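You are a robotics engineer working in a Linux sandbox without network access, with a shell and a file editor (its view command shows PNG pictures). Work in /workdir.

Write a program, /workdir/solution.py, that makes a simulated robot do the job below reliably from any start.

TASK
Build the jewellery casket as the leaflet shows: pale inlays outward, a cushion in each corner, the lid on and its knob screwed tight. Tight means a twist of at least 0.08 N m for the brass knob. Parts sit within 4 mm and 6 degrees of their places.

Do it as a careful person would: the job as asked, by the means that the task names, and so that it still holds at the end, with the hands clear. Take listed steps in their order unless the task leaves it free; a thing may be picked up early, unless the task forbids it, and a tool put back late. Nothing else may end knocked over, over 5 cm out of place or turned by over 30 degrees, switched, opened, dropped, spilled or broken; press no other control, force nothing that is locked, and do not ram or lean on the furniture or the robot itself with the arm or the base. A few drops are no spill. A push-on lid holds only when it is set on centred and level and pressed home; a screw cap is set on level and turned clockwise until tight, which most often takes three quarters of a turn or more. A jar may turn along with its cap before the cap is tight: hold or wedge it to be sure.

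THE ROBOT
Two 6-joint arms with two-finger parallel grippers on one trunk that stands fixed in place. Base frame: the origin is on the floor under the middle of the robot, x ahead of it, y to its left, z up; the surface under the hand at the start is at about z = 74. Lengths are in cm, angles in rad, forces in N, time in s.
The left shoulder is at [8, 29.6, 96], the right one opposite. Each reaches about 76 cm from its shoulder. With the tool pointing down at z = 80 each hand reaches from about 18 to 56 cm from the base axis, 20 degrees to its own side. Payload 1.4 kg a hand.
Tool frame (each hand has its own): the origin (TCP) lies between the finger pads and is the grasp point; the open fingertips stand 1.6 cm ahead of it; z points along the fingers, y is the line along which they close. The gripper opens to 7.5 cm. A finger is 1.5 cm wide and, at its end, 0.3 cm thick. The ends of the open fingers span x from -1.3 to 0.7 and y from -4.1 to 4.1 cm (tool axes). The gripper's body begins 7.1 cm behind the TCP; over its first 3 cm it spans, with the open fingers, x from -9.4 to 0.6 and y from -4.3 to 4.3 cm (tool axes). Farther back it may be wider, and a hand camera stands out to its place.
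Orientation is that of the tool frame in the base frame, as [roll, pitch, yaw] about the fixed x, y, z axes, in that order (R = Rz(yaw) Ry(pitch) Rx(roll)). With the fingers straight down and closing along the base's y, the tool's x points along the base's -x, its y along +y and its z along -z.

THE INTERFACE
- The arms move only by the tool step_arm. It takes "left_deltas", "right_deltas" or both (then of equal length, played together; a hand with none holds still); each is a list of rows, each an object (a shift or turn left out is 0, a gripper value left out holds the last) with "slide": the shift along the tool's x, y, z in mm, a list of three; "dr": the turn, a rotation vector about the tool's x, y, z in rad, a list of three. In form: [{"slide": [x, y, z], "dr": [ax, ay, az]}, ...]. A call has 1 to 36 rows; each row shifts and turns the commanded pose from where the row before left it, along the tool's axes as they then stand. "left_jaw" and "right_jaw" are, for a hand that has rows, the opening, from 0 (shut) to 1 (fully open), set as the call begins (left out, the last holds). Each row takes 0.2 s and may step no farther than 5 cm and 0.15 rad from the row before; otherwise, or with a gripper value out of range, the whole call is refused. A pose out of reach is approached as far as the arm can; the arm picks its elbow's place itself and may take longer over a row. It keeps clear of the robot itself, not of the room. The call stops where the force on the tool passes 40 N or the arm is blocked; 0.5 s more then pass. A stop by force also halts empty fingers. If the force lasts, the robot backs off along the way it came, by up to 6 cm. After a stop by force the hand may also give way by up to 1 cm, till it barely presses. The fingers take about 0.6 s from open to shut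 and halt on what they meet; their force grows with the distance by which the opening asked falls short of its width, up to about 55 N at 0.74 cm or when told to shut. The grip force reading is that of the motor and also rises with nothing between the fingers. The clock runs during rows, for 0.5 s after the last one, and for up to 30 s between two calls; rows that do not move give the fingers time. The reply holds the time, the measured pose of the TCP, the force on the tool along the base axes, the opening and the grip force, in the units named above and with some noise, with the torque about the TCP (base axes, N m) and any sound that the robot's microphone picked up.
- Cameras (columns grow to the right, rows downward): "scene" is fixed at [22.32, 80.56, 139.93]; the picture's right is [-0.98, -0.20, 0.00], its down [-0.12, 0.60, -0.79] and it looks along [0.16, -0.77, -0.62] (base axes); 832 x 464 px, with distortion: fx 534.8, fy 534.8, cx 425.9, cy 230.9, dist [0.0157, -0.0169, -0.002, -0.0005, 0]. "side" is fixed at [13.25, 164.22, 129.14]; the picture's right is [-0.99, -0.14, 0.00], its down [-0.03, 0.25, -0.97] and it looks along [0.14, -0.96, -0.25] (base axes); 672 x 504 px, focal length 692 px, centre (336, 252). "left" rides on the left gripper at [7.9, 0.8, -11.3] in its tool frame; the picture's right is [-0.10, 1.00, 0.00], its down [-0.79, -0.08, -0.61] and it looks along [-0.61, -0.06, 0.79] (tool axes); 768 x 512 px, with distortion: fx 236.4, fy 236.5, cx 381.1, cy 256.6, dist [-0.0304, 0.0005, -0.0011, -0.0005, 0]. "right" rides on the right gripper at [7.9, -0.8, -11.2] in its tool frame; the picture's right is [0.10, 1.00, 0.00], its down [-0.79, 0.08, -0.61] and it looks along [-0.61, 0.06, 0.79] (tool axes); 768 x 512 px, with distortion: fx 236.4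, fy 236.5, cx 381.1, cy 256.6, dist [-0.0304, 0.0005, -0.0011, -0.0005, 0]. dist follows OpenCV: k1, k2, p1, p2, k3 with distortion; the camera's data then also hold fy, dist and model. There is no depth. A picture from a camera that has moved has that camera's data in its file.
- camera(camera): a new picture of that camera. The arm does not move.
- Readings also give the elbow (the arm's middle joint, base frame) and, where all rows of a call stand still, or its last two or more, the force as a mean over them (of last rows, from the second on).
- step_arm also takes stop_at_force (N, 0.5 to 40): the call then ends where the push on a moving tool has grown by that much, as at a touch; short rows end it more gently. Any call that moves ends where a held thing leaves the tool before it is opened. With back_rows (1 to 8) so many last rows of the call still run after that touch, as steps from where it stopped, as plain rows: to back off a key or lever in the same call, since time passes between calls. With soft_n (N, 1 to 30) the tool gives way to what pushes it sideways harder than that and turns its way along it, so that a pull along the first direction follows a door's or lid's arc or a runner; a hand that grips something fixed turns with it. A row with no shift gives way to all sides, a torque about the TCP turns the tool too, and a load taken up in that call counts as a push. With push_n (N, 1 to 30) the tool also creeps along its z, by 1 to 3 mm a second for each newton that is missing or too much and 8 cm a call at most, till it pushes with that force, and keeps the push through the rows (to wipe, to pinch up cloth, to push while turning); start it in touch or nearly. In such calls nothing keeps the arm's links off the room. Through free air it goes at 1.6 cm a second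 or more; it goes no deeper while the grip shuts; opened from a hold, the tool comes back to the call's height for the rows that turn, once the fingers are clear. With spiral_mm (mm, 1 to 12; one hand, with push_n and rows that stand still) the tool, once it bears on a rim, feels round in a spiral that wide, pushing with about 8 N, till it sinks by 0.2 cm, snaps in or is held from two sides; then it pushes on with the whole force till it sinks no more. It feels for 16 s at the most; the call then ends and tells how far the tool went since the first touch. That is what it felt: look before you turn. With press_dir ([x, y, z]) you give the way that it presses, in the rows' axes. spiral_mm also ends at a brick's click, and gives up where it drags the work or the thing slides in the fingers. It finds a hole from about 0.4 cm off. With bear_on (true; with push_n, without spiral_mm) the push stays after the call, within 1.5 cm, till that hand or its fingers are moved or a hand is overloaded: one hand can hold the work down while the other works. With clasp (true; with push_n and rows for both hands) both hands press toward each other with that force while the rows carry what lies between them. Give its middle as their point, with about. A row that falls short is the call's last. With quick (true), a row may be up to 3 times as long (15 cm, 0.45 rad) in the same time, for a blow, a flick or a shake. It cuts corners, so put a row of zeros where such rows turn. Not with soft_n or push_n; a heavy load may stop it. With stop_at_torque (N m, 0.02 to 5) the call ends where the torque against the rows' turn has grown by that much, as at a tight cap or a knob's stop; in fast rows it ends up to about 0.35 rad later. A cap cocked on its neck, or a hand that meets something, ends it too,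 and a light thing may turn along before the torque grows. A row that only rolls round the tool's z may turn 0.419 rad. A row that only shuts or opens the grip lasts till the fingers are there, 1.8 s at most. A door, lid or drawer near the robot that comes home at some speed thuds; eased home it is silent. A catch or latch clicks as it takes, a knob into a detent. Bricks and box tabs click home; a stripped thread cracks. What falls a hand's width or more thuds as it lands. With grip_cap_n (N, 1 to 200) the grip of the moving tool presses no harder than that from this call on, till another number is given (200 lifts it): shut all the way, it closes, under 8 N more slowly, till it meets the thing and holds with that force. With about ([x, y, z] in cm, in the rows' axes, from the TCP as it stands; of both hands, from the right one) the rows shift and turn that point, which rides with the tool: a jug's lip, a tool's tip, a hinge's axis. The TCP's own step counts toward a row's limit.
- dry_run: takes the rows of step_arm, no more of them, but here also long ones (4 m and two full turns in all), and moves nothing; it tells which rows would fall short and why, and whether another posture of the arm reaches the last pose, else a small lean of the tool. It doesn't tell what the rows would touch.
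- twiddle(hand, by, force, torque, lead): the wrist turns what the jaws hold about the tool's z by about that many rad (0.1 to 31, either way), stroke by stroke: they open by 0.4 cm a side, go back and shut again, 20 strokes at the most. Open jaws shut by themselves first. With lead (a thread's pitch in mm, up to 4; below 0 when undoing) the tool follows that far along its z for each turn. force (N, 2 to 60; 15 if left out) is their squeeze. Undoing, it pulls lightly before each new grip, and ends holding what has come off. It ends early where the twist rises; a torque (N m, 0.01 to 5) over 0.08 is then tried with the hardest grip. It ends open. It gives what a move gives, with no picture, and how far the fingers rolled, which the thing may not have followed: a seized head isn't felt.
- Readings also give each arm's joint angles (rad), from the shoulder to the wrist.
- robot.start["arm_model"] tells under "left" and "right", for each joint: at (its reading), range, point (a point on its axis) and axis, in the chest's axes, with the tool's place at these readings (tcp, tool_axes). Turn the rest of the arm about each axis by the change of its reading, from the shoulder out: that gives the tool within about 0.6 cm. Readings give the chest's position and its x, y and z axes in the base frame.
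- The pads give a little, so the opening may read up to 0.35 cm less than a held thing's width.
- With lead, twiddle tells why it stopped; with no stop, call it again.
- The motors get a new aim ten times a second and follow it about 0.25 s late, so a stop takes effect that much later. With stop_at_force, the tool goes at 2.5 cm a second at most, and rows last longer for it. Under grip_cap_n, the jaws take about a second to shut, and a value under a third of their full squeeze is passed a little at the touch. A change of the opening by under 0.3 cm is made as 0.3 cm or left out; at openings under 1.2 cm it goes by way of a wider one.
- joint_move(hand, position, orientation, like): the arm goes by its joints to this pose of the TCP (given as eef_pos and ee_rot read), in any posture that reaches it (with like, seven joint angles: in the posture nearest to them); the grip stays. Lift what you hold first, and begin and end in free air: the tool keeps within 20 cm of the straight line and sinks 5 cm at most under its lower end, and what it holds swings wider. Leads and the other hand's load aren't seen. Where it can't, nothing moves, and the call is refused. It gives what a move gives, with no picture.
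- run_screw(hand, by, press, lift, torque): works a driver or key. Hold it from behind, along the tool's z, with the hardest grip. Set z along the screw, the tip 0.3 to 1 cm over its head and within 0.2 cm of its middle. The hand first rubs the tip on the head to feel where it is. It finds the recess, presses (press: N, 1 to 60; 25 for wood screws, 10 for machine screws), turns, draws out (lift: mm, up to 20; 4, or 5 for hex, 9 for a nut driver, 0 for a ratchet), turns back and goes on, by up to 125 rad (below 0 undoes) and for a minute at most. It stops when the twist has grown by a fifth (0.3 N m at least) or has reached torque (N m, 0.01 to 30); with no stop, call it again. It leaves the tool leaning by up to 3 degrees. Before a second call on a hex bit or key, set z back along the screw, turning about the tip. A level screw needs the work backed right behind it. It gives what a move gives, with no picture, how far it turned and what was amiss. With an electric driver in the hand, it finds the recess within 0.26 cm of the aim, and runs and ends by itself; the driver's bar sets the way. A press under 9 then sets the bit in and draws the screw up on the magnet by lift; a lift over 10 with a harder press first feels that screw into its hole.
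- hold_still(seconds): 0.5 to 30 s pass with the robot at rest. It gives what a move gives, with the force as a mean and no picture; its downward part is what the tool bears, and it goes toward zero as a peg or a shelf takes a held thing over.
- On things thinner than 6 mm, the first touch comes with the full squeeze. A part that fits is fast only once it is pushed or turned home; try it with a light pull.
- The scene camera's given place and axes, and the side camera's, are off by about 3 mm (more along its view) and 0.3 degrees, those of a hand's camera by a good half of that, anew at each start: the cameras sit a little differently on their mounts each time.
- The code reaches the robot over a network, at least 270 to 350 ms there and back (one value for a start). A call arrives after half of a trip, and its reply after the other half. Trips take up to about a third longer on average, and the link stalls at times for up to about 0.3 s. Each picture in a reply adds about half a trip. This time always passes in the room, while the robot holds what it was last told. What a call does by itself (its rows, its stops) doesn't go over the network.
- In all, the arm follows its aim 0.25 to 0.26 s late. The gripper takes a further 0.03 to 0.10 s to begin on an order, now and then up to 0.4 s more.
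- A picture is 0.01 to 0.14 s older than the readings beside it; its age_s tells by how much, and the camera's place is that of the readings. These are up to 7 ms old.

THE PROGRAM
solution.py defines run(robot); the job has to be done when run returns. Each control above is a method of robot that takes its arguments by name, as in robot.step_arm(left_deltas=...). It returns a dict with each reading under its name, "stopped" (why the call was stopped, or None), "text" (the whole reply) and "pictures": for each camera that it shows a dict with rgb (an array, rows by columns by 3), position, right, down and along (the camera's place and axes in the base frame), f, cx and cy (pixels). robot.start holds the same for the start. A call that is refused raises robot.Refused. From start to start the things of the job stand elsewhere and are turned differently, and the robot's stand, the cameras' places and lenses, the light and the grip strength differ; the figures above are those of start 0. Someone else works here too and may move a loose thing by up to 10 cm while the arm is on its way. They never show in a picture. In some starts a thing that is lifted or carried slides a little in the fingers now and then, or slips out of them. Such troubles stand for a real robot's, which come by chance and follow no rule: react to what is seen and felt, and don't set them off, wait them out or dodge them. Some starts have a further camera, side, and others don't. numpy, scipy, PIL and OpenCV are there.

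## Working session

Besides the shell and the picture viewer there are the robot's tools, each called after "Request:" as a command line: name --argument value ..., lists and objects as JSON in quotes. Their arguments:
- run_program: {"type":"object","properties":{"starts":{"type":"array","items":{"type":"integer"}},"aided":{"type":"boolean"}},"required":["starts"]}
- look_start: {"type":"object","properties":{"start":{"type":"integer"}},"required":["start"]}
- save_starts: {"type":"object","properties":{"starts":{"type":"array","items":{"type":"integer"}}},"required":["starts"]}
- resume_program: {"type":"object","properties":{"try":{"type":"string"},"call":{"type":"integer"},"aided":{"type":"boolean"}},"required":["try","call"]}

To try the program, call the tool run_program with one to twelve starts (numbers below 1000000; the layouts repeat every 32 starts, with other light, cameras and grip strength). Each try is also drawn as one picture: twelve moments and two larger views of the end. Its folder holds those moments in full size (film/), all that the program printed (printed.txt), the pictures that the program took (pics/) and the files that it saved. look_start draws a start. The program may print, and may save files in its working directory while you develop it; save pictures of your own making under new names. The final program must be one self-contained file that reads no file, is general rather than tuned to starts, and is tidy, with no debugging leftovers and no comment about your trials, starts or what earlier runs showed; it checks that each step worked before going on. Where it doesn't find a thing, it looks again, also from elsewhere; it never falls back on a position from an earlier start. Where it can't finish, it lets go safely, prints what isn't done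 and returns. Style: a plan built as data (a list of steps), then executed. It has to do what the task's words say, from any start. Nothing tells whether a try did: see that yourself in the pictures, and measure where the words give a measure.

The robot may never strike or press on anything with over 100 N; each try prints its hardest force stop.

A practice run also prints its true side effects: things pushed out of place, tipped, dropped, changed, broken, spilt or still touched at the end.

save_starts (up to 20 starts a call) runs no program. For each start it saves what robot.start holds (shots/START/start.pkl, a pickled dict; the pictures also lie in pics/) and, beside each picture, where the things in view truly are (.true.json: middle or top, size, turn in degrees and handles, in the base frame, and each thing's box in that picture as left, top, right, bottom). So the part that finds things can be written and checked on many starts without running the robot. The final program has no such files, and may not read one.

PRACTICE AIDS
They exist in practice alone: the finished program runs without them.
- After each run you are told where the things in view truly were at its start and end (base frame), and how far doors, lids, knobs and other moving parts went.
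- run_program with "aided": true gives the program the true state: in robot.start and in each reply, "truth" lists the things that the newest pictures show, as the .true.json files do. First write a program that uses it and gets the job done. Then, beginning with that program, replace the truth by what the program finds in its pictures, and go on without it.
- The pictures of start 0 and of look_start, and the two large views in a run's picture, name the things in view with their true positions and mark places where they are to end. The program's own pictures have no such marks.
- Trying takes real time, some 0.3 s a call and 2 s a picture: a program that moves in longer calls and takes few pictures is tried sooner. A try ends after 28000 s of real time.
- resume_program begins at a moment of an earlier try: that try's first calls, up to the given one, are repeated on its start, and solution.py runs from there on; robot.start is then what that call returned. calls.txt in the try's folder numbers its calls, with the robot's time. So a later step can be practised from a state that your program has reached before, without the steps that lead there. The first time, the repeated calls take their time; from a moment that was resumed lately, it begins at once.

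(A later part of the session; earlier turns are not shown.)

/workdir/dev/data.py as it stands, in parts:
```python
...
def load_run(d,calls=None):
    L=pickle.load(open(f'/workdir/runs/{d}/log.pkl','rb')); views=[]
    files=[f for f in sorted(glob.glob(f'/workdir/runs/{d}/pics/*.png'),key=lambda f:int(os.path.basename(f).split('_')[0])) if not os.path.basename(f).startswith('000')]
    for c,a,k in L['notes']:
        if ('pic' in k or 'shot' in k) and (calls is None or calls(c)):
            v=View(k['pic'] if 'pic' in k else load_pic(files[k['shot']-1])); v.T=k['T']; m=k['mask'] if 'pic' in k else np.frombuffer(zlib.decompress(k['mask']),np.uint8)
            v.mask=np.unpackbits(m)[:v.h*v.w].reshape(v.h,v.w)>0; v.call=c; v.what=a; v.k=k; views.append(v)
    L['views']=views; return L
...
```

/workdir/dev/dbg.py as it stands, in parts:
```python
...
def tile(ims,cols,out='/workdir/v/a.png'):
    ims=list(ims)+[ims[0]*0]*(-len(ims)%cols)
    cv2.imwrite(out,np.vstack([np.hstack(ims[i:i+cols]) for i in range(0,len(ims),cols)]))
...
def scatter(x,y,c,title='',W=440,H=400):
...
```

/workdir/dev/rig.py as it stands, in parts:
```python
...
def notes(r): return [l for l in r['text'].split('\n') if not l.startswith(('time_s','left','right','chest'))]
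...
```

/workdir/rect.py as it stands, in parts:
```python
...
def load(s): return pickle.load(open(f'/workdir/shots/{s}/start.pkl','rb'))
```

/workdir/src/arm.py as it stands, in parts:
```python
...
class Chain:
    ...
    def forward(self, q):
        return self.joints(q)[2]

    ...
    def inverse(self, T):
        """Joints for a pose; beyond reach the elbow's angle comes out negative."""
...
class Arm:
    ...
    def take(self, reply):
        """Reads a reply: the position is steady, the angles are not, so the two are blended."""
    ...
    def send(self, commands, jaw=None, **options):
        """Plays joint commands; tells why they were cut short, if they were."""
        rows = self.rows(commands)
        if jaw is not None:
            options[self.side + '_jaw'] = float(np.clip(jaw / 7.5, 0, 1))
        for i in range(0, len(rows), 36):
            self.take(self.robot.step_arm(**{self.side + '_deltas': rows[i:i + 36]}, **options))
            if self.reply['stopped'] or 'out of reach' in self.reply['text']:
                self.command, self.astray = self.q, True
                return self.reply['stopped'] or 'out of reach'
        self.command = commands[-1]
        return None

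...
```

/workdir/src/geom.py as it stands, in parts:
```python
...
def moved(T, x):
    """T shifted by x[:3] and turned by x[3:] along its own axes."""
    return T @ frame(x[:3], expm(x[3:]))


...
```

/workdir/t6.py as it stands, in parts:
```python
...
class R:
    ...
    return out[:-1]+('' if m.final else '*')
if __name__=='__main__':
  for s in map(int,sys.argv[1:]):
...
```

```bash
cd /workdir; cat > dev/nt.sh <<'EOF'
#!/bin/bash
# nt.sh run [from] [to] : notes without the routine lines
awk -v a=${2:-0} -v b=${3:-99999} '{c=$1; gsub(/[][]/,"",c)} /^\[[0-9]+\] /{n=c+0} n>=a && n<=b' /workdir/runs/$1/notes.txt | grep -E '^\[[0-9]+\] ' | grep -vE "${V:-follow|look |candidate|choose|slipped}" | sed -E 's/ +/ /g; s/\[ /[/g; s/ \]/]/g' | cut -c1-${W:-170}
EOF
chmod +x dev/nt.sh; dev/nt.sh 013_start0
```

```text
[5] scene
[31] CHECKPOINT post
[31] move right [22.75 26.18 77.15] [51.18 1.54 75.45] True tool [0. -35. 0.35]
[34] TEXT ["right hand would fall short: row 27, 28, 29, 30, 31, 32 (row 27: the arm would meet the robot's body; short by 0.6 cm and 0.0 rad; no clear posture reaches th
[34] TROUBLE the right arm would not be let there
[36] CHECKPOINT post
[36] move left [27.04 26.11 78.21] [51.18 1.54 75.45] True tool [0. -20. -89.65]
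[42] inspect post 0.394 0.175 [0.11 0.06 -0.07 -0.02 -0.03 1.08]
[45] inspect post 0.347 0.297 [-0.03 -0.27 -0.04 -0.01 -0.04 -0.01]
[49] nudged [0.89 0.9 0.46]
[51] jaw 0 200 -> 1.74 55.1
[56] held 0.311 [-0.41 0.2 -0.07 0.22 -0.04 -0.15] pad [-0.38 0.2 -0.27 0.22 0.04 -0.15]
[74] nudged [0.67 0.81 1.52 1.24 0.95 0.63 2.39 2.31 2.18 1.97 0.45 1.95]
[87] nudged [1.17 0.76 0.99 0.58 2.43 2.2 0.93 0.72 1.72 0.63 0.59 0.58]
[89] landed [0. 0.] read -1.985 seen [-0.45 0.48 -1.21 0.12 0.41 0.09]
[106] nudged [1.91 1.77 3.52 3.18 2.94 2.55 2.3 1.88 1.19 1.01 2.49 2.26]
[117] nudged [2.52 2.4 1.27 1.59 1.03 0.91 0.69 0.61 0.61 0.52 0.1]
[119] landed [0. 0.] read -1.834 seen [-0.67 0.33 -1.45 0.11 0.35 -0.02]
[124] nudged [0.18]
[125] nudged [0.23]
[127] landed [0.65 0.] read -2.091 seen [-0.72 0.15 -1.62 0.28 0.52 -0.02]
[143] nudged [0.66 0.97 1.41 1.25 0.56 0.84 0.92 2.9 1.79 0.86 0.42 0.2]
[156] nudged [0.82 1.6 0.81 0.74 0.74 0.72 0.6 0.56 0.52 0.43 0.43 0.45]
[158] landed [-0.65 0.] read -4.155 seen [-0.17 -0.07 -3.78 0.28 0.17 -0.13]
[160] sink -0.45 -0.129 [4.7 -4.1 6.7]
[161] sunk -1.039 [-0.86 -0.57 -1.04 -0.28 0.58 0.01]
[163] jaw 2.6 200 -> 2.63 0.1
[166] left post 0.262 [-0.02 -0.46 -0.01 0. -0.01 0.1]
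[166] CHECKPOINT post
[166] move left [40.92 25.28 78.22] [51.08 17.54 75.45] True tool [0. 0. -89.65]
[170] inspect post 0.374 0.642 [0.45 -0.16 -0.05 -0.05 -0.02 -1.08]
[173] inspect post 0.358 0.579 [0.04 -0.1 -0.01 -0.01 0.01 0.44]
[177] nudged [1.12 1.02 0.5]
[179] jaw 0 200 -> 1.74 54.8
[184] held 0.123 [-0.25 0.65 -0.04 -0.06 -0.05 0.02] pad [-0.46 0.65 0.49 -0.06 -0.16 0.02]
[190] nudged [0.24]
[191] nudged [0.21]
[193] landed [0. 0.] read -1.624 seen [-0.78 0.18 -1.47 0.31 0.44 -0.02]
[199] nudged [1.33 0.2]
[203] nudged [0.89 1.37 1.34 0.16]
[205] landed [0. 0.] read -1.994 seen [-0.53 0.42 -1.25 0.32 0.51 0.01]
[215] nudged [0.95 0.78 0.69 0.69 0.41 0.16]
[217] nudged [0.71 0.14]
[219] landed [0.65 0.] read -2.095 seen [-0.77 0.1 -1.6 0.15 0.61 0.07]
[226] nudged [0.67 0.41 0.17]
[234] nudged [0.65 0.65 0.53 0.98 0.94 0.99 0.6 0.14]
[236] landed [-0.65 0.] read -1.982 seen [-0.15 -0.39 -1.43 0.17 0.61 -0.01]
[246] nudged [1.74 1.43 0.6 0.5 0.56 0.25]
[255] nudged [0.88 0.59 0.47 0.47 0.41 1.77 1.66 0.74 0.13]
[257] landed [0. 0.65] read -1.545 seen [1.2 0.07 -1.02 0.42 0.21 -0.1]
[267] nudged [1.37 0.8 1.33 1.13 1.08 0.19]
[279] nudged [0.81 3.3 1.21 0.61 3.08 3.21 0.5 0.64 0.69 0.75 0.36 0.28]
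[281] landed [0. -0.65] read -1.882 seen [-0.59 -0.04 -1.55 0.13 0.59 0.04]
[298] nudged [1.82 1.31 0.5 0.48 0.62 1.07 0.98 0.66 0.63 0.6 1.26 0.5]
[302] nudged [0.75 0.42 0.39 0.16]
[304] landed [0.65 0.65] read -1.469 seen [-0.29 -0.04 -1.19 0.27 0.5 0.23]
[311] nudged [1.4 1.09 0.27]
[312] nudged [0.13]
[314] landed [-0.65 -0.65] read -1.623 seen [-0.27 0.08 -1.22 0.01 0.68 0.15]
[323] nudged [1.39 1.08 1.06 0.8 0.09]
[328] nudged [0.61 0.47 0.49 0.38 0.29]
[330] landed [0.65 -0.65] read -4.182 seen [-0.83 0.21 -3.9 0.45 0.78 0.]
[332] sink -0.45 -0.059 [11.3 -4.7 1.1]
[333] sunk -0.819 [-0.24 -0.33 -0.82 0.19 0.11 -0.15]
[335] jaw 2.6 200 -> 2.63 0.0
[338] left post 0.097 [-0.07 0.34 -0. -0.03 0.01 0.16]
[338] CHECKPOINT post
[338] move left [24.44 -17.24 77.12] [39.98 1.47 75.45] True tool [-0. 10. -89.65]
[342] inspect post -0.003 0.002 [-2.82 -1.21 -0.01 0.27 -0.25 -90.85]
[342] TROUBLE the post is not where it was seen
```

```bash
cd /workdir; cat > t8.py <<'EOF'
from t6 import *
def replay(d,side='left'):
    L=pickle.load(open(f'runs/{d}/log.pkl','rb')); r=R(0); r.start=L['start']; a=Arm(r,side); T=a.chain.forward(a.q); out=[]; c=a.q
    for i,(n,k,rep) in enumerate(L['log'],1):
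        if n=='step_arm' and side+'_deltas' in k:
            for row in k[side+'_deltas']: T=moved(T,np.r_[np.array(row['slide'])/10,row['dr']])
            q0,c0=a.q,c; a.take(rep); c=a.chain.inverse(T); out.append((i,len(k[side+'_deltas']),q0,c0,a.q,c,rep['time_s']))
    return L,out
if __name__=='__main__':
    L,out=replay('013_start0'); N=[o for o in out if o[1]==1 and not any(k for k in L['log'][o[0]-1][1] if 'jaw' in k)]
    ims=[]
    for j in(0,3,4,5):
        g=np.array([(c-q0)[j] for i,n,q0,c0,q,c,t in N])*1e3; m=np.array([(q-q0)[j] for i,n,q0,c0,q,c,t in N])*1e3; dc=np.array([(c-c0)[j] for i,n,q0,c0,q,c,t in N])*1e3
        ims.append(scatter(g,m,abs(dc),f'j{j+1}: move over gap asked; step',660,400))
    tile(ims,2)
    for o in out:
        if 59<=o[0]<=87: print(o[0],o[1],'gap',((o[5]-o[2])*1e3).round(1),'move',((o[4]-o[2])*1e3).round(1))
EOF
python3 t8.py; V='follow|candidate|nudged|jaw|inspect|held|choose|move|CHECK|landed|sink|sunk' dev/nt.sh 013_start0 56 260
```

```text
61 5 gap [  8.6  29.7  -4.6 -23.2 -14.3  -7. ] move [  4.6  21.9  -1.  -14.2  -3.8  -0.7]
63 1 gap [  4.   -5.1  -2.5 -14.4 -15.7 -12.6] move [ 0.7 -1.6  0.7 -4.9 -0.1 -1.5]
64 1 gap [  3.3  -5.1  -2.5  13.9 -18.1 -11.1] move [-0.1 -0.3  0.4 -3.4  0.3 -1.9]
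65 1 gap [  3.4  -5.1  -2.5  21.8 -21.   -9.2] move [ 0.1 -0.   0.3  0.6 -3.8  0.3]
66 1 gap [  3.3  -5.1  -2.5  25.1 -17.2  -9.5] move [-0.1  0.4 -0.4  8.2  0.1  0.2]
67 1 gap [  3.5  -5.1  -2.5 -15.5 -17.3  14. ] move [ 0.  -0.   0.2 -1.9 -1.4  1.7]
68 1 gap [  3.5  -5.1  -2.5 -15.1  17.   13.5] move [  0.1  -0.2   0.3 -10.5   3.9   0.8]
69 1 gap [ 3.3 -5.1 -2.5 19.4 13.1 12.8] move [0.2 0.3 0.7 0.2 2.4 2.1]
70 1 gap [  3.1  -5.1  -2.5  26.2  10.7 -14.4] move [ 0.4 -1.   1.5 -0.6  0.7 -2.6]
71 1 gap [  2.7  -5.1  -2.5  33.4 -16.9 -13.1] move [-0.3  0.5  4.5 11.1 -2.4 -3.1]
72 1 gap [  3.1  -5.1  -2.5 -18.6 -14.6  14.8] move [ 0.3  0.2 -0.2 -5.4  0.1  0.4]
73 1 gap [  2.8  -5.1  -2.5 -14.4 -14.7  16.6] move [ -0.2  -1.9   5.  -11.9  -0.3   3.9]
74 1 gap [  2.9  -5.1  -2.5  18.  -14.4  12.8] move [0.2 0.5 0.8 0.7 0.6 0.3]
76 1 gap [  2.8  -4.4  -3.4  19.5 -19.8  12.5] move [ 0.1 -0.1  5.8  2.8 -1.3  0. ]
77 1 gap [  2.7  -5.1  -2.5  16.7 -22.4  12.4] move [ 0.3  0.9  0.3  2.7 -2.5  1.8]
78 1 gap [  2.3  -5.1  -2.5 -15.2 -22.2  10.7] move [-0.1 -0.1 -0.1 -1.2 -1.4 -1.1]
79 1 gap [  2.4  -5.1  -2.5 -15.5 -22.1  11.8] move [  0.   -1.3   1.  -11.1  -3.6  -0.1]
80 1 gap [  2.4  -5.1  -2.5  19.4  17.5 -13.4] move [ 0.4 -0.2  0.5  0.1  3.1 -2.8]
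81 1 gap [  2.   -5.1  -2.5  26.1  16.6 -10.6] move [-0.5  0.4 -0.  11.3  3.9  1. ]
82 1 gap [  2.5  -5.1  -2.5 -15.5 -16.6 -11.6] move [ 0.7  0.5 -1.2  0.2 -3.5 -0.8]
83 1 gap [  1.8  -5.1  -2.5 -17.8 -13.1 -10.8] move [-0.5 -0.6  0.9 -9.5 -0.2  0.4]
84 1 gap [  2.3  -5.1  -2.5  17.3 -12.9 -11.3] move [ 0.5  0.2 -0.3  4.4  0.5 -0.1]
85 1 gap [  1.8  -5.1  -2.5  14.9 -13.4 -11.2] move [ 0.  -0.2 -0.   0.1 -0.  -0. ]
86 1 gap [  1.8  -5.1  -2.5  16.5 -13.4 -11.2] move [ 0.2 -0.4  0.9 -0.6  0.  -0. ]
87 1 gap [  1.6  -5.1  -2.5  18.8 -13.4 -11.2] move [-0.5  0.3 -0.6  1.2 -0.3  0. ]
[56] look left 0.91 699 [-0.04 0.28 -0.56 0.08 -0.04 0.04]
[59] look left 0.92 246 [0.71 1.2 -0.38 0.25 -0.05 0.03]
[62] look left 0.92 221 [0.32 0.11 0.18 0.05 -0.07 -0.01]
[75] slipped left [-0.88 0.53 -0.2]
[75] look left 0.92 207 [0.38 0.54 -0.6 0.01 0. 0.06]
[89] look left 0.92 206 [0.16 0.01 0.83 -0.06 0.02 0.04]
[94] look left 0.9 205 [-0.09 0.32 -0. -0.05 0.12 0.04]
[107] look left 0.91 194 [0.28 -0.16 0.12 -0.05 -0.03 -0.01]
[119] look left 0.9 202 [-0.04 -0.2 0.45 0.07 -0.02 -0.]
[124] look left 0.92 228 [-0.25 -0.02 -0. 0.06 -0.01 -0.02]
[125] look left 0.92 227 [-0.01 -0.07 -0.1 -0. 0.02 -0.01]
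[127] look left 0.91 202 [0.19 -0.06 0.56 0.01 -0.06 0.02]
[132] look left 0.91 206 [0.17 -0.16 -0.67 0.07 -0.01 -0.06]
[144] look left 0.91 209 [-0.31 0.12 0.66 0.02 0.06 0.05]
[158] look left 0.91 199 [0.64 -0.5 0.41 -0.13 -0.12 -0.09]
[161] look left 0.85 156 [0.69 -0.68 0.31 -0.23 0.1 -0.05]
[166] look left 0.85 269 [0.16 -0.31 0.43 -0.04 0.16 -0.16]
[166] left post 0.262 [-0.02 -0.46 -0.01 0. -0.01 0.1]
[170] look left 0.9 625 [0.2 0.5 -0.33 -0.03 0.06 0.11]
[173] look left 0.87 598 [-0.06 0.07 0.63 -0.06 -0.06 0.]
[178] look left 0.89 552 [0.55 -0. -0.5 -0. -0.19 0.03]
[184] look left 0.9 654 [0.07 -0.1 -0.07 0.04 0.11 0.04]
[187] look left 0.88 389 [0.17 -0.84 -0.04 0.08 0.1 -0.14]
[190] look left 0.85 368 [0.1 0.04 0.04 0.01 -0.07 -0.01]
[191] look left 0.85 370 [0.02 0.03 -0.01 -0. -0. 0.]
[193] look left 0.86 364 [0. -0.02 0.21 -0.05 0.01 0.]
[198] look left 0.88 372 [-0.41 0.35 -0.64 0.04 0.14 0.01]
[200] look left 0.86 363 [0.68 -0.34 0.3 -0.05 -0.17 -0.01]
[205] look left 0.84 359 [0.02 -0.01 0.8 -0.05 -0.03 0.]
[210] look left 0.86 368 [-0.59 0.29 -0.17 0.05 0.14 -0.]
[216] look left 0.86 366 [0.48 -0.22 0.17 -0.13 -0.09 0.04]
[219] look left 0.86 367 [0.12 -0.14 0.52 -0.04 -0.1 -0.02]
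[224] look left 0.86 364 [-0.45 0.4 -0.28 0.09 0.16 0.02]
[227] look left 0.86 363 [0.36 -0.17 0.06 0.01 -0.14 -0.02]
[236] look left 0.86 362 [0.11 -0.59 0.59 -0.05 -0.09 -0.05]
[241] look left 0.86 368 [-0.69 -0.41 -0.05 0.06 0.13 -0.12]
[247] look left 0.87 375 [0.64 0.14 0.35 0.03 -0.16 0.11]
[257] look left 0.85 363 [-0.09 0.43 0.58 0.05 -0.03 0.01]
```

View /workdir/v/a.png

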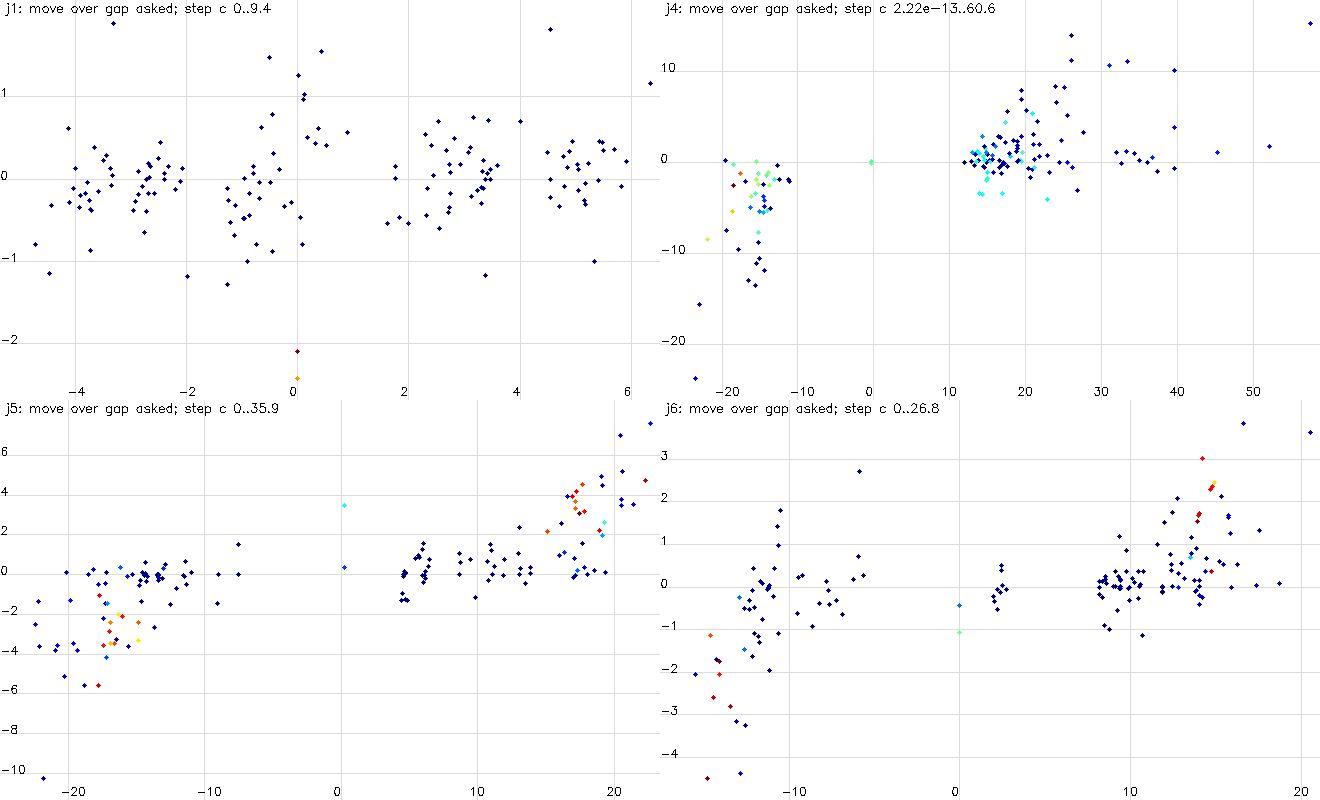

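```bash
cd /workdir; wc -l src/*.py
```

```text
  186 src/arm.py
   42 src/devtools.py
  238 src/find.py
  102 src/geom.py
  203 src/hand.py
   91 src/job.py
   73 src/kit.py
  189 src/plan.py
   66 src/room.py
  229 src/see.py
  113 src/solid.py
  166 src/work.py
 1698 total
```

```bash
cd /workdir; cat src/geom.py src/solid.py src/kit.py
```

```text
import numpy as np
from scipy.spatial.transform import Rotation
from devtools import *  # dev

# ---------------------------------------------------------------- geometry

X, Y, Z = np.eye(3)
DOWN = np.diag([-1., 1., -1.])
DEG = np.pi / 180


def expm(v):
    return Rotation.from_rotvec(v).as_matrix()


def logm(R):
    return Rotation.from_matrix(R).as_rotvec()


def rx(a):
    c, s = np.cos(a), np.sin(a)
    return np.array([[1, 0, 0], [0, c, -s], [0, s, c]])


def ry(a):
    c, s = np.cos(a), np.sin(a)
    return np.array([[c, 0, s], [0, 1, 0], [-s, 0, c]])


def rz(a):
    c, s = np.cos(a), np.sin(a)
    return np.array([[c, -s, 0], [s, c, 0], [0, 0, 1]])


def frame(p=(0, 0, 0), R=None):
    T = np.eye(4)
    T[:3, 3] = p
    if R is not None:
        T[:3, :3] = R
    return T


def inv(T):
    return frame(-T[:3, :3].T @ T[:3, 3], T[:3, :3].T)


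def apply(T, P):
    return np.asarray(P, float) @ T[:3, :3].T + T[:3, 3]


def moved(T, x):
    """T shifted by x[:3] and turned by x[3:] along its own axes."""
    return T @ frame(x[:3], expm(x[3:]))


def shifted(T, d):
    """T shifted along the base axes."""
    return frame(T[:3, 3] + d, T[:3, :3])


def twisted(T, x):
    """T shifted by x[:3] and turned by x[3:] along the base axes."""
    return frame(T[:3, 3] + x[:3], expm(x[3:]) @ T[:3, :3])


def twist(A, B):
    """Shift and turn, along the base axes, that take A to B."""
    return np.r_[B[:3, 3] - A[:3, 3], logm(B[:3, :3] @ A[:3, :3].T)]


def apart(A, B):
    """Distance and angle between two frames."""
    x = twist(A, B)
    return np.linalg.norm(x[:3]), np.linalg.norm(x[3:])


def between(A, B, step=1.5, turn=0.1):
    """Frames along the straight way from A (left out) to B."""
    x = twist(A, B)
    n = int(max(1, np.ceil(np.linalg.norm(x[:3]) / step), np.ceil(np.linalg.norm(x[3:]) / turn)))
    return [twisted(A, x * i / n) for i in range(1, n + 1)]


def downward(yaw=0., pitch=0., roll=0.):
    """Tool axes with the fingers down, then leant ahead (pitch), to the left (roll) and yawed."""
    return rz(yaw) @ ry(-pitch) @ rx(roll) @ DOWN


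def heading(T):
    return np.arctan2(T[1, 0], T[0, 0])


def wrapped(a):
    return (a + np.pi) % (2 * np.pi) - np.pi


def unit(v):
    return v / (np.linalg.norm(v, axis=-1, keepdims=True) + 1e-12)


def grid(*axes):
    return np.stack(np.meshgrid(*axes, indexing='ij'), -1).reshape(-1, len(axes))
from geom import *

# ---------------------------------------------------------------- solids made of boxes

AIR, TABLE, BEECH, FELT, WALNUT, VELVET, MAPLE, BRASS, PAPER, STEEL, UNKNOWN = range(11)
COLOURS = np.array([(1, 1, 1), (215, 185, 125), (215, 170, 105), (75, 110, 75), (115, 72, 42),
                    (145, 45, 52), (220, 190, 125), (190, 150, 50), (215, 200, 180), (70, 70, 72),
                    (190, 170, 150)], float)


def box(x, y, z, material=AIR):
    """Each extent is a half width about zero or a pair of bounds."""
    spans = np.array([(-a, a) if np.isscalar(a) else sorted(a) for a in (x, y, z)], float)
    return spans[:, 0], spans[:, 1], material


def cut(solid, *voids):
    """The boxes that are left of a box once the voids are taken out of it."""
    boxes = [solid]
    for void_lo, void_hi, _ in voids:
        left = []
        for lo, hi, material in boxes:
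            if (np.minimum(hi, void_hi) - np.maximum(lo, void_lo) <= 1e-6).any():
                left.append((lo, hi, material))
                continue
            for a in (2, 0, 1):
                axis = np.arange(3) == a
                if void_lo[a] > lo[a] + 1e-6:
                    left.append((lo, np.where(axis, void_lo, hi), material))
                    lo = np.where(axis, void_lo, lo)
                if void_hi[a] < hi[a] - 1e-6:
                    left.append((np.where(axis, void_hi, lo), hi, material))
                    hi = np.where(axis, void_hi, hi)
        boxes = left
    return boxes


def turned(profile, squareness=2.):
    """Points on rings (radius, height) about z; they are circles, or rounded squares if squarer."""
    way = np.stack([f(np.arange(40) * np.pi / 20) for f in (np.cos, np.sin)], 1)
    way /= np.linalg.norm(way, squareness, axis=1)[:, None]
    return np.vstack([np.c_[radius * way, np.full(40, z)] for radius, z in profile])


class Shape:
    """A union of boxes, with sample points (P) and directions (D) along its edges.

    A round thing also has a skin: points on its surface, whose outline is what pictures show of it.
    """

    def __init__(self, boxes, spacing=0.5, skin=None):
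        self.skin = skin
        self.lo, self.hi, self.mat = (np.array(column) for column in zip(*boxes))
        self.bounds, self.volume = np.array([self.lo.min(0), self.hi.max(0)]), (self.hi - self.lo).prod(1).sum()
        points, axes = [], []
        for lo, size in zip(self.lo, self.hi - self.lo):
            for a in np.flatnonzero((size > 0.12) & (size < 100)):
                n = int(max(1, round(min(size[a] / spacing, 1.7 * (size[a] / spacing) ** 0.75))))
                points.append(lo + size * np.roll(grid((np.arange(n) + 0.5) / n, (0, 1), (0, 1)), a, 1))
                axes += [a] * 4 * n
        P, A, E = np.vstack(points), np.array(axes), np.eye(3)
        around = np.sort([self.material(P + 0.02 * (u * E[(A + 1) % 3] + v * E[(A + 2) % 3]))
                          for u in (-1, 1) for v in (-1, 1)], 0)
        air = (around == AIR).sum(0)
        keep = np.flatnonzero((air == 1) | (air == 3) | ((air == 2) & (around[2] != around[3])))
        keep = keep[np.unique(np.round(2 * P[keep] / spacing + 0.13), axis=0, return_index=True)[1]]
        self.P, self.D = (P[keep], E[A[keep]]) if skin is None else (skin, None)

    def material(self, P):
        inside = ((P[:, None] > self.lo) & (P[:, None] < self.hi)).all(2)
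        return np.where(inside.any(1), self.mat[::-1][inside[:, ::-1].argmax(1)], AIR)

    def cast(self, origin, rays):
        """The rays that hit, with the length, material and face axis of each hit."""
        k = 1 / np.where(np.abs(rays) < 1e-9, 1e-9, rays).T
        a, b = (self.bounds - origin)[:, :, None] * k
        near = np.flatnonzero(np.minimum(a, b).max(0) < np.maximum(a, b).min(0))
        k = k[:, near]
        best, mat, axis = np.full(len(near), np.inf), np.zeros(len(near), int), np.zeros(len(near), int)
        for lo, hi, material in zip(self.lo - origin, self.hi - origin, self.mat) if len(near) else ():
            a, b = lo[:, None] * k, hi[:, None] * k
            enter = np.minimum(a, b)
            t = enter.max(0)
            hit = np.flatnonzero((t < np.maximum(a, b).min(0)) & (t > 0) & (t < best + 1e-4))
            best[hit], mat[hit], axis[hit] = t[hit], material, enter[:, hit].argmax(0)
        ok = np.isfinite(best)
        return near[ok], best[ok], mat[ok], axis[ok]


class Body:
    """A named shape at a pose T in the base frame; a firm one may serve as a landmark."""

    def __init__(self, name, shape, T, firm=False):
        self.name, self.shape, self.T, self.firm = name, shape, T, firm
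        self.seat, self.barred, self.merit, self.margin = None, [], 0, 0

    def middle(self):
        return apply(self.T, self.shape.bounds.mean(0))


def cast(bodies, origin, rays):
    """For each ray: length to the first hit, its material, the body's number and the normal."""
    n = len(rays)
    length, mat, who, normal = np.full(n, 1e4), np.full(n, UNKNOWN), np.full(n, -1), np.zeros((n, 3))
    for j, body in enumerate(bodies):
        R = body.T[:3, :3]
        local = rays @ R
        hits = body.shape.cast((origin - body.T[:3, 3]) @ R, local)
        nearer = hits[1] < length[hits[0]]
        i, t, material, axis = (column[nearer] for column in hits)
        length[i], mat[i], who[i] = t, material, j
        normal[i] = -np.sign(local[i, axis])[:, None] * R.T[axis]
    return length, mat, who, normal
from solid import *

# ---------------------------------------------------------------- the kit
# The bench frame has its origin on the floor under the middle of the casket's base.

TABLE_Z, MAT_Z, FLOOR_Z, RIM_Z = 74.0, 75.1, 76.7, 81.7
TABLE_EDGE, MAT_X, MAT_Y = -24.7, (-20.5, 11.5), 37.0
HOLE_X, HOLE_Y, SLOT_Y = 5.6, 8.0, 2.6
POST_HALF, POST_TALL, TENON_TALL = 0.89, 6.25, 1.25
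PANEL_HALF, PANEL_TALL, DIVIDER_HALF, DIVIDER_TALL = 0.35, 5.0, 0.2, 3.4
STRIP_X, STRIP_Z, STRIP_HOLES = -15.5, 76.4, (-7.5, -2.0, 3.5, 9.0)
RACK_X, RACK_PITCH, RACK_Y, RACK_Z = 8.4, 4.3, 24.5, 76.08
LID_REST, LID_PLUG, LID_TOP, STUD_TOP = (3.7, -25.0, 76.5), 0.7, 1.28, 2.0
CUSHION_HALF, CUSHION_TALL = 2.15, 2.8
CORNERS = ((1, 1), (-1, 1), (-1, -1), (1, -1))


def panel_shape(half_length, grooves):
    """Lies along y with its inlay facing -x and its origin in the middle of its lower edge."""
    voids = [box((0.06, 1), (y - 0.255, y + 0.255), 9) for y in grooves]
    return Shape(cut(box(PANEL_HALF, half_length, (0, PANEL_TALL), WALNUT), *voids)
                 + [box((-PANEL_HALF, -0.3), half_length - 1.58, (1.76, 3.27), MAPLE)])


def divider_shape(half_length, slots, slot_z):
    voids = [box(1, (y - 0.255, y + 0.255), slot_z) for y in slots]
    return Shape(cut(box(DIVIDER_HALF, half_length, (0, DIVIDER_TALL), MAPLE), *voids))


# A post has its origin at the tip of its tenon and its grooves in the faces toward -x and -y.
POST = Shape(cut(box(POST_HALF, POST_HALF, (TENON_TALL, POST_TALL), WALNUT),
                 box((-2, -0.5), 0.4, 9), box(0.4, (-2, -0.5), 9))
             + [box(0.43, 0.43, (0, TENON_TALL), WALNUT)], 0.3)
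LONG_PANEL = panel_shape(7.44, (-SLOT_Y, SLOT_Y))
SHORT_PANEL = panel_shape(5.04, (0,))
LONG_DIVIDER = divider_shape(7.88, (-SLOT_Y, SLOT_Y), (1.67, 9))
CROSS_DIVIDER = divider_shape(5.48, (0,), (-9, 1.73))
RACKED = (LONG_PANEL, LONG_PANEL, SHORT_PANEL, SHORT_PANEL, LONG_DIVIDER, CROSS_DIVIDER, CROSS_DIVIDER)
LID = Shape([box(4.6, 7.0, (0, LID_PLUG), WALNUT), box(6.76, 9.19, (LID_PLUG, LID_TOP), WALNUT),
             box(4.21, 6.6, (LID_TOP - 0.05, LID_TOP), MAPLE)])
CUSHION = Shape([box(*half, (0, CUSHION_TALL), VELVET) for half in ((2.1, 1.1), (1.1, 2.1), (1.75, 1.75))],
                skin=turned([(2.05, 0), (2.17, 0.3), (2.17, 2.55), (2.0, 2.85)], 3.3))
KNOB = Shape([box(*half, (1.3, 2.4), BRASS) for half in ((1.15, 0.55), (0.55, 1.15), (0.9, 0.9))],
             skin=turned([(1.2, 1.5), (1.2, 2.25), (0.6, 2.5)]))
# The leaflet has its origin in the middle of its lower edge and leans back toward +x.
LEAFLET = Shape([box((0, 0.3), 21.2, (0, 30.5), PAPER)], 0.2)
LEAFLET_LEAN = 28 * DEG
# The shelf that the robot's arms stand on, in the base frame.
PLATFORM = Shape([box((-8, 16.5), 46, (80, 85.3), STEEL)], 0.4)


def bench_shape():
    """The table, the mat, and what is fixed on it: base, cleats, holed strip and rack."""
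    boxes = [box((TABLE_EDGE, 150), 150, (70, TABLE_Z), TABLE), box(MAT_X, MAT_Y, (TABLE_Z, 75.03), BEECH),
             box((MAT_X[0] + 0.74, MAT_X[1] - 0.74), MAT_Y - 0.73, (74.5, 75.15), FELT)]
    holes = [box((a * HOLE_X - 0.47, a * HOLE_X + 0.47), (b * HOLE_Y - 0.47, b * HOLE_Y + 0.47), 99)
             for a, b in CORNERS]
    boxes += cut(box(7.19, 9.59, (MAT_Z, FLOOR_Z), WALNUT), *holes)
    boxes.append(box(5.0, 6.9, (FLOOR_Z - 0.1, FLOOR_Z), VELVET))
    for a in (-1, 1):
        boxes += [box((a * 7.27, a * 8.25), 4.99, (MAT_Z, 75.87), BEECH),
                  box(3.49, (a * 9.67, a * 10.65), (MAT_Z, 75.87), BEECH)]
    holes = [box((STRIP_X - 0.48, STRIP_X + 0.48), (y - 0.48, y + 0.48), 99) for y in STRIP_HOLES]
    boxes += cut(box((STRIP_X - 1.41, STRIP_X + 1.41), (-8.91, 10.41), (MAT_Z, STRIP_Z), BEECH), *holes)
    for k, shape in enumerate(RACKED):
        middle, half = np.array([RACK_X - k * RACK_PITCH, RACK_Y]), shape.bounds[1, :2]
        outer, inner = half + (0.54, 0.6), half + 0.05
        boxes += cut(box(*zip(middle - outer, middle + outer), (MAT_Z, RACK_Z), BEECH),
                     box(*zip(middle - inner, middle + inner), 99))
    return Shape(boxes)


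BENCH = bench_shape()
```

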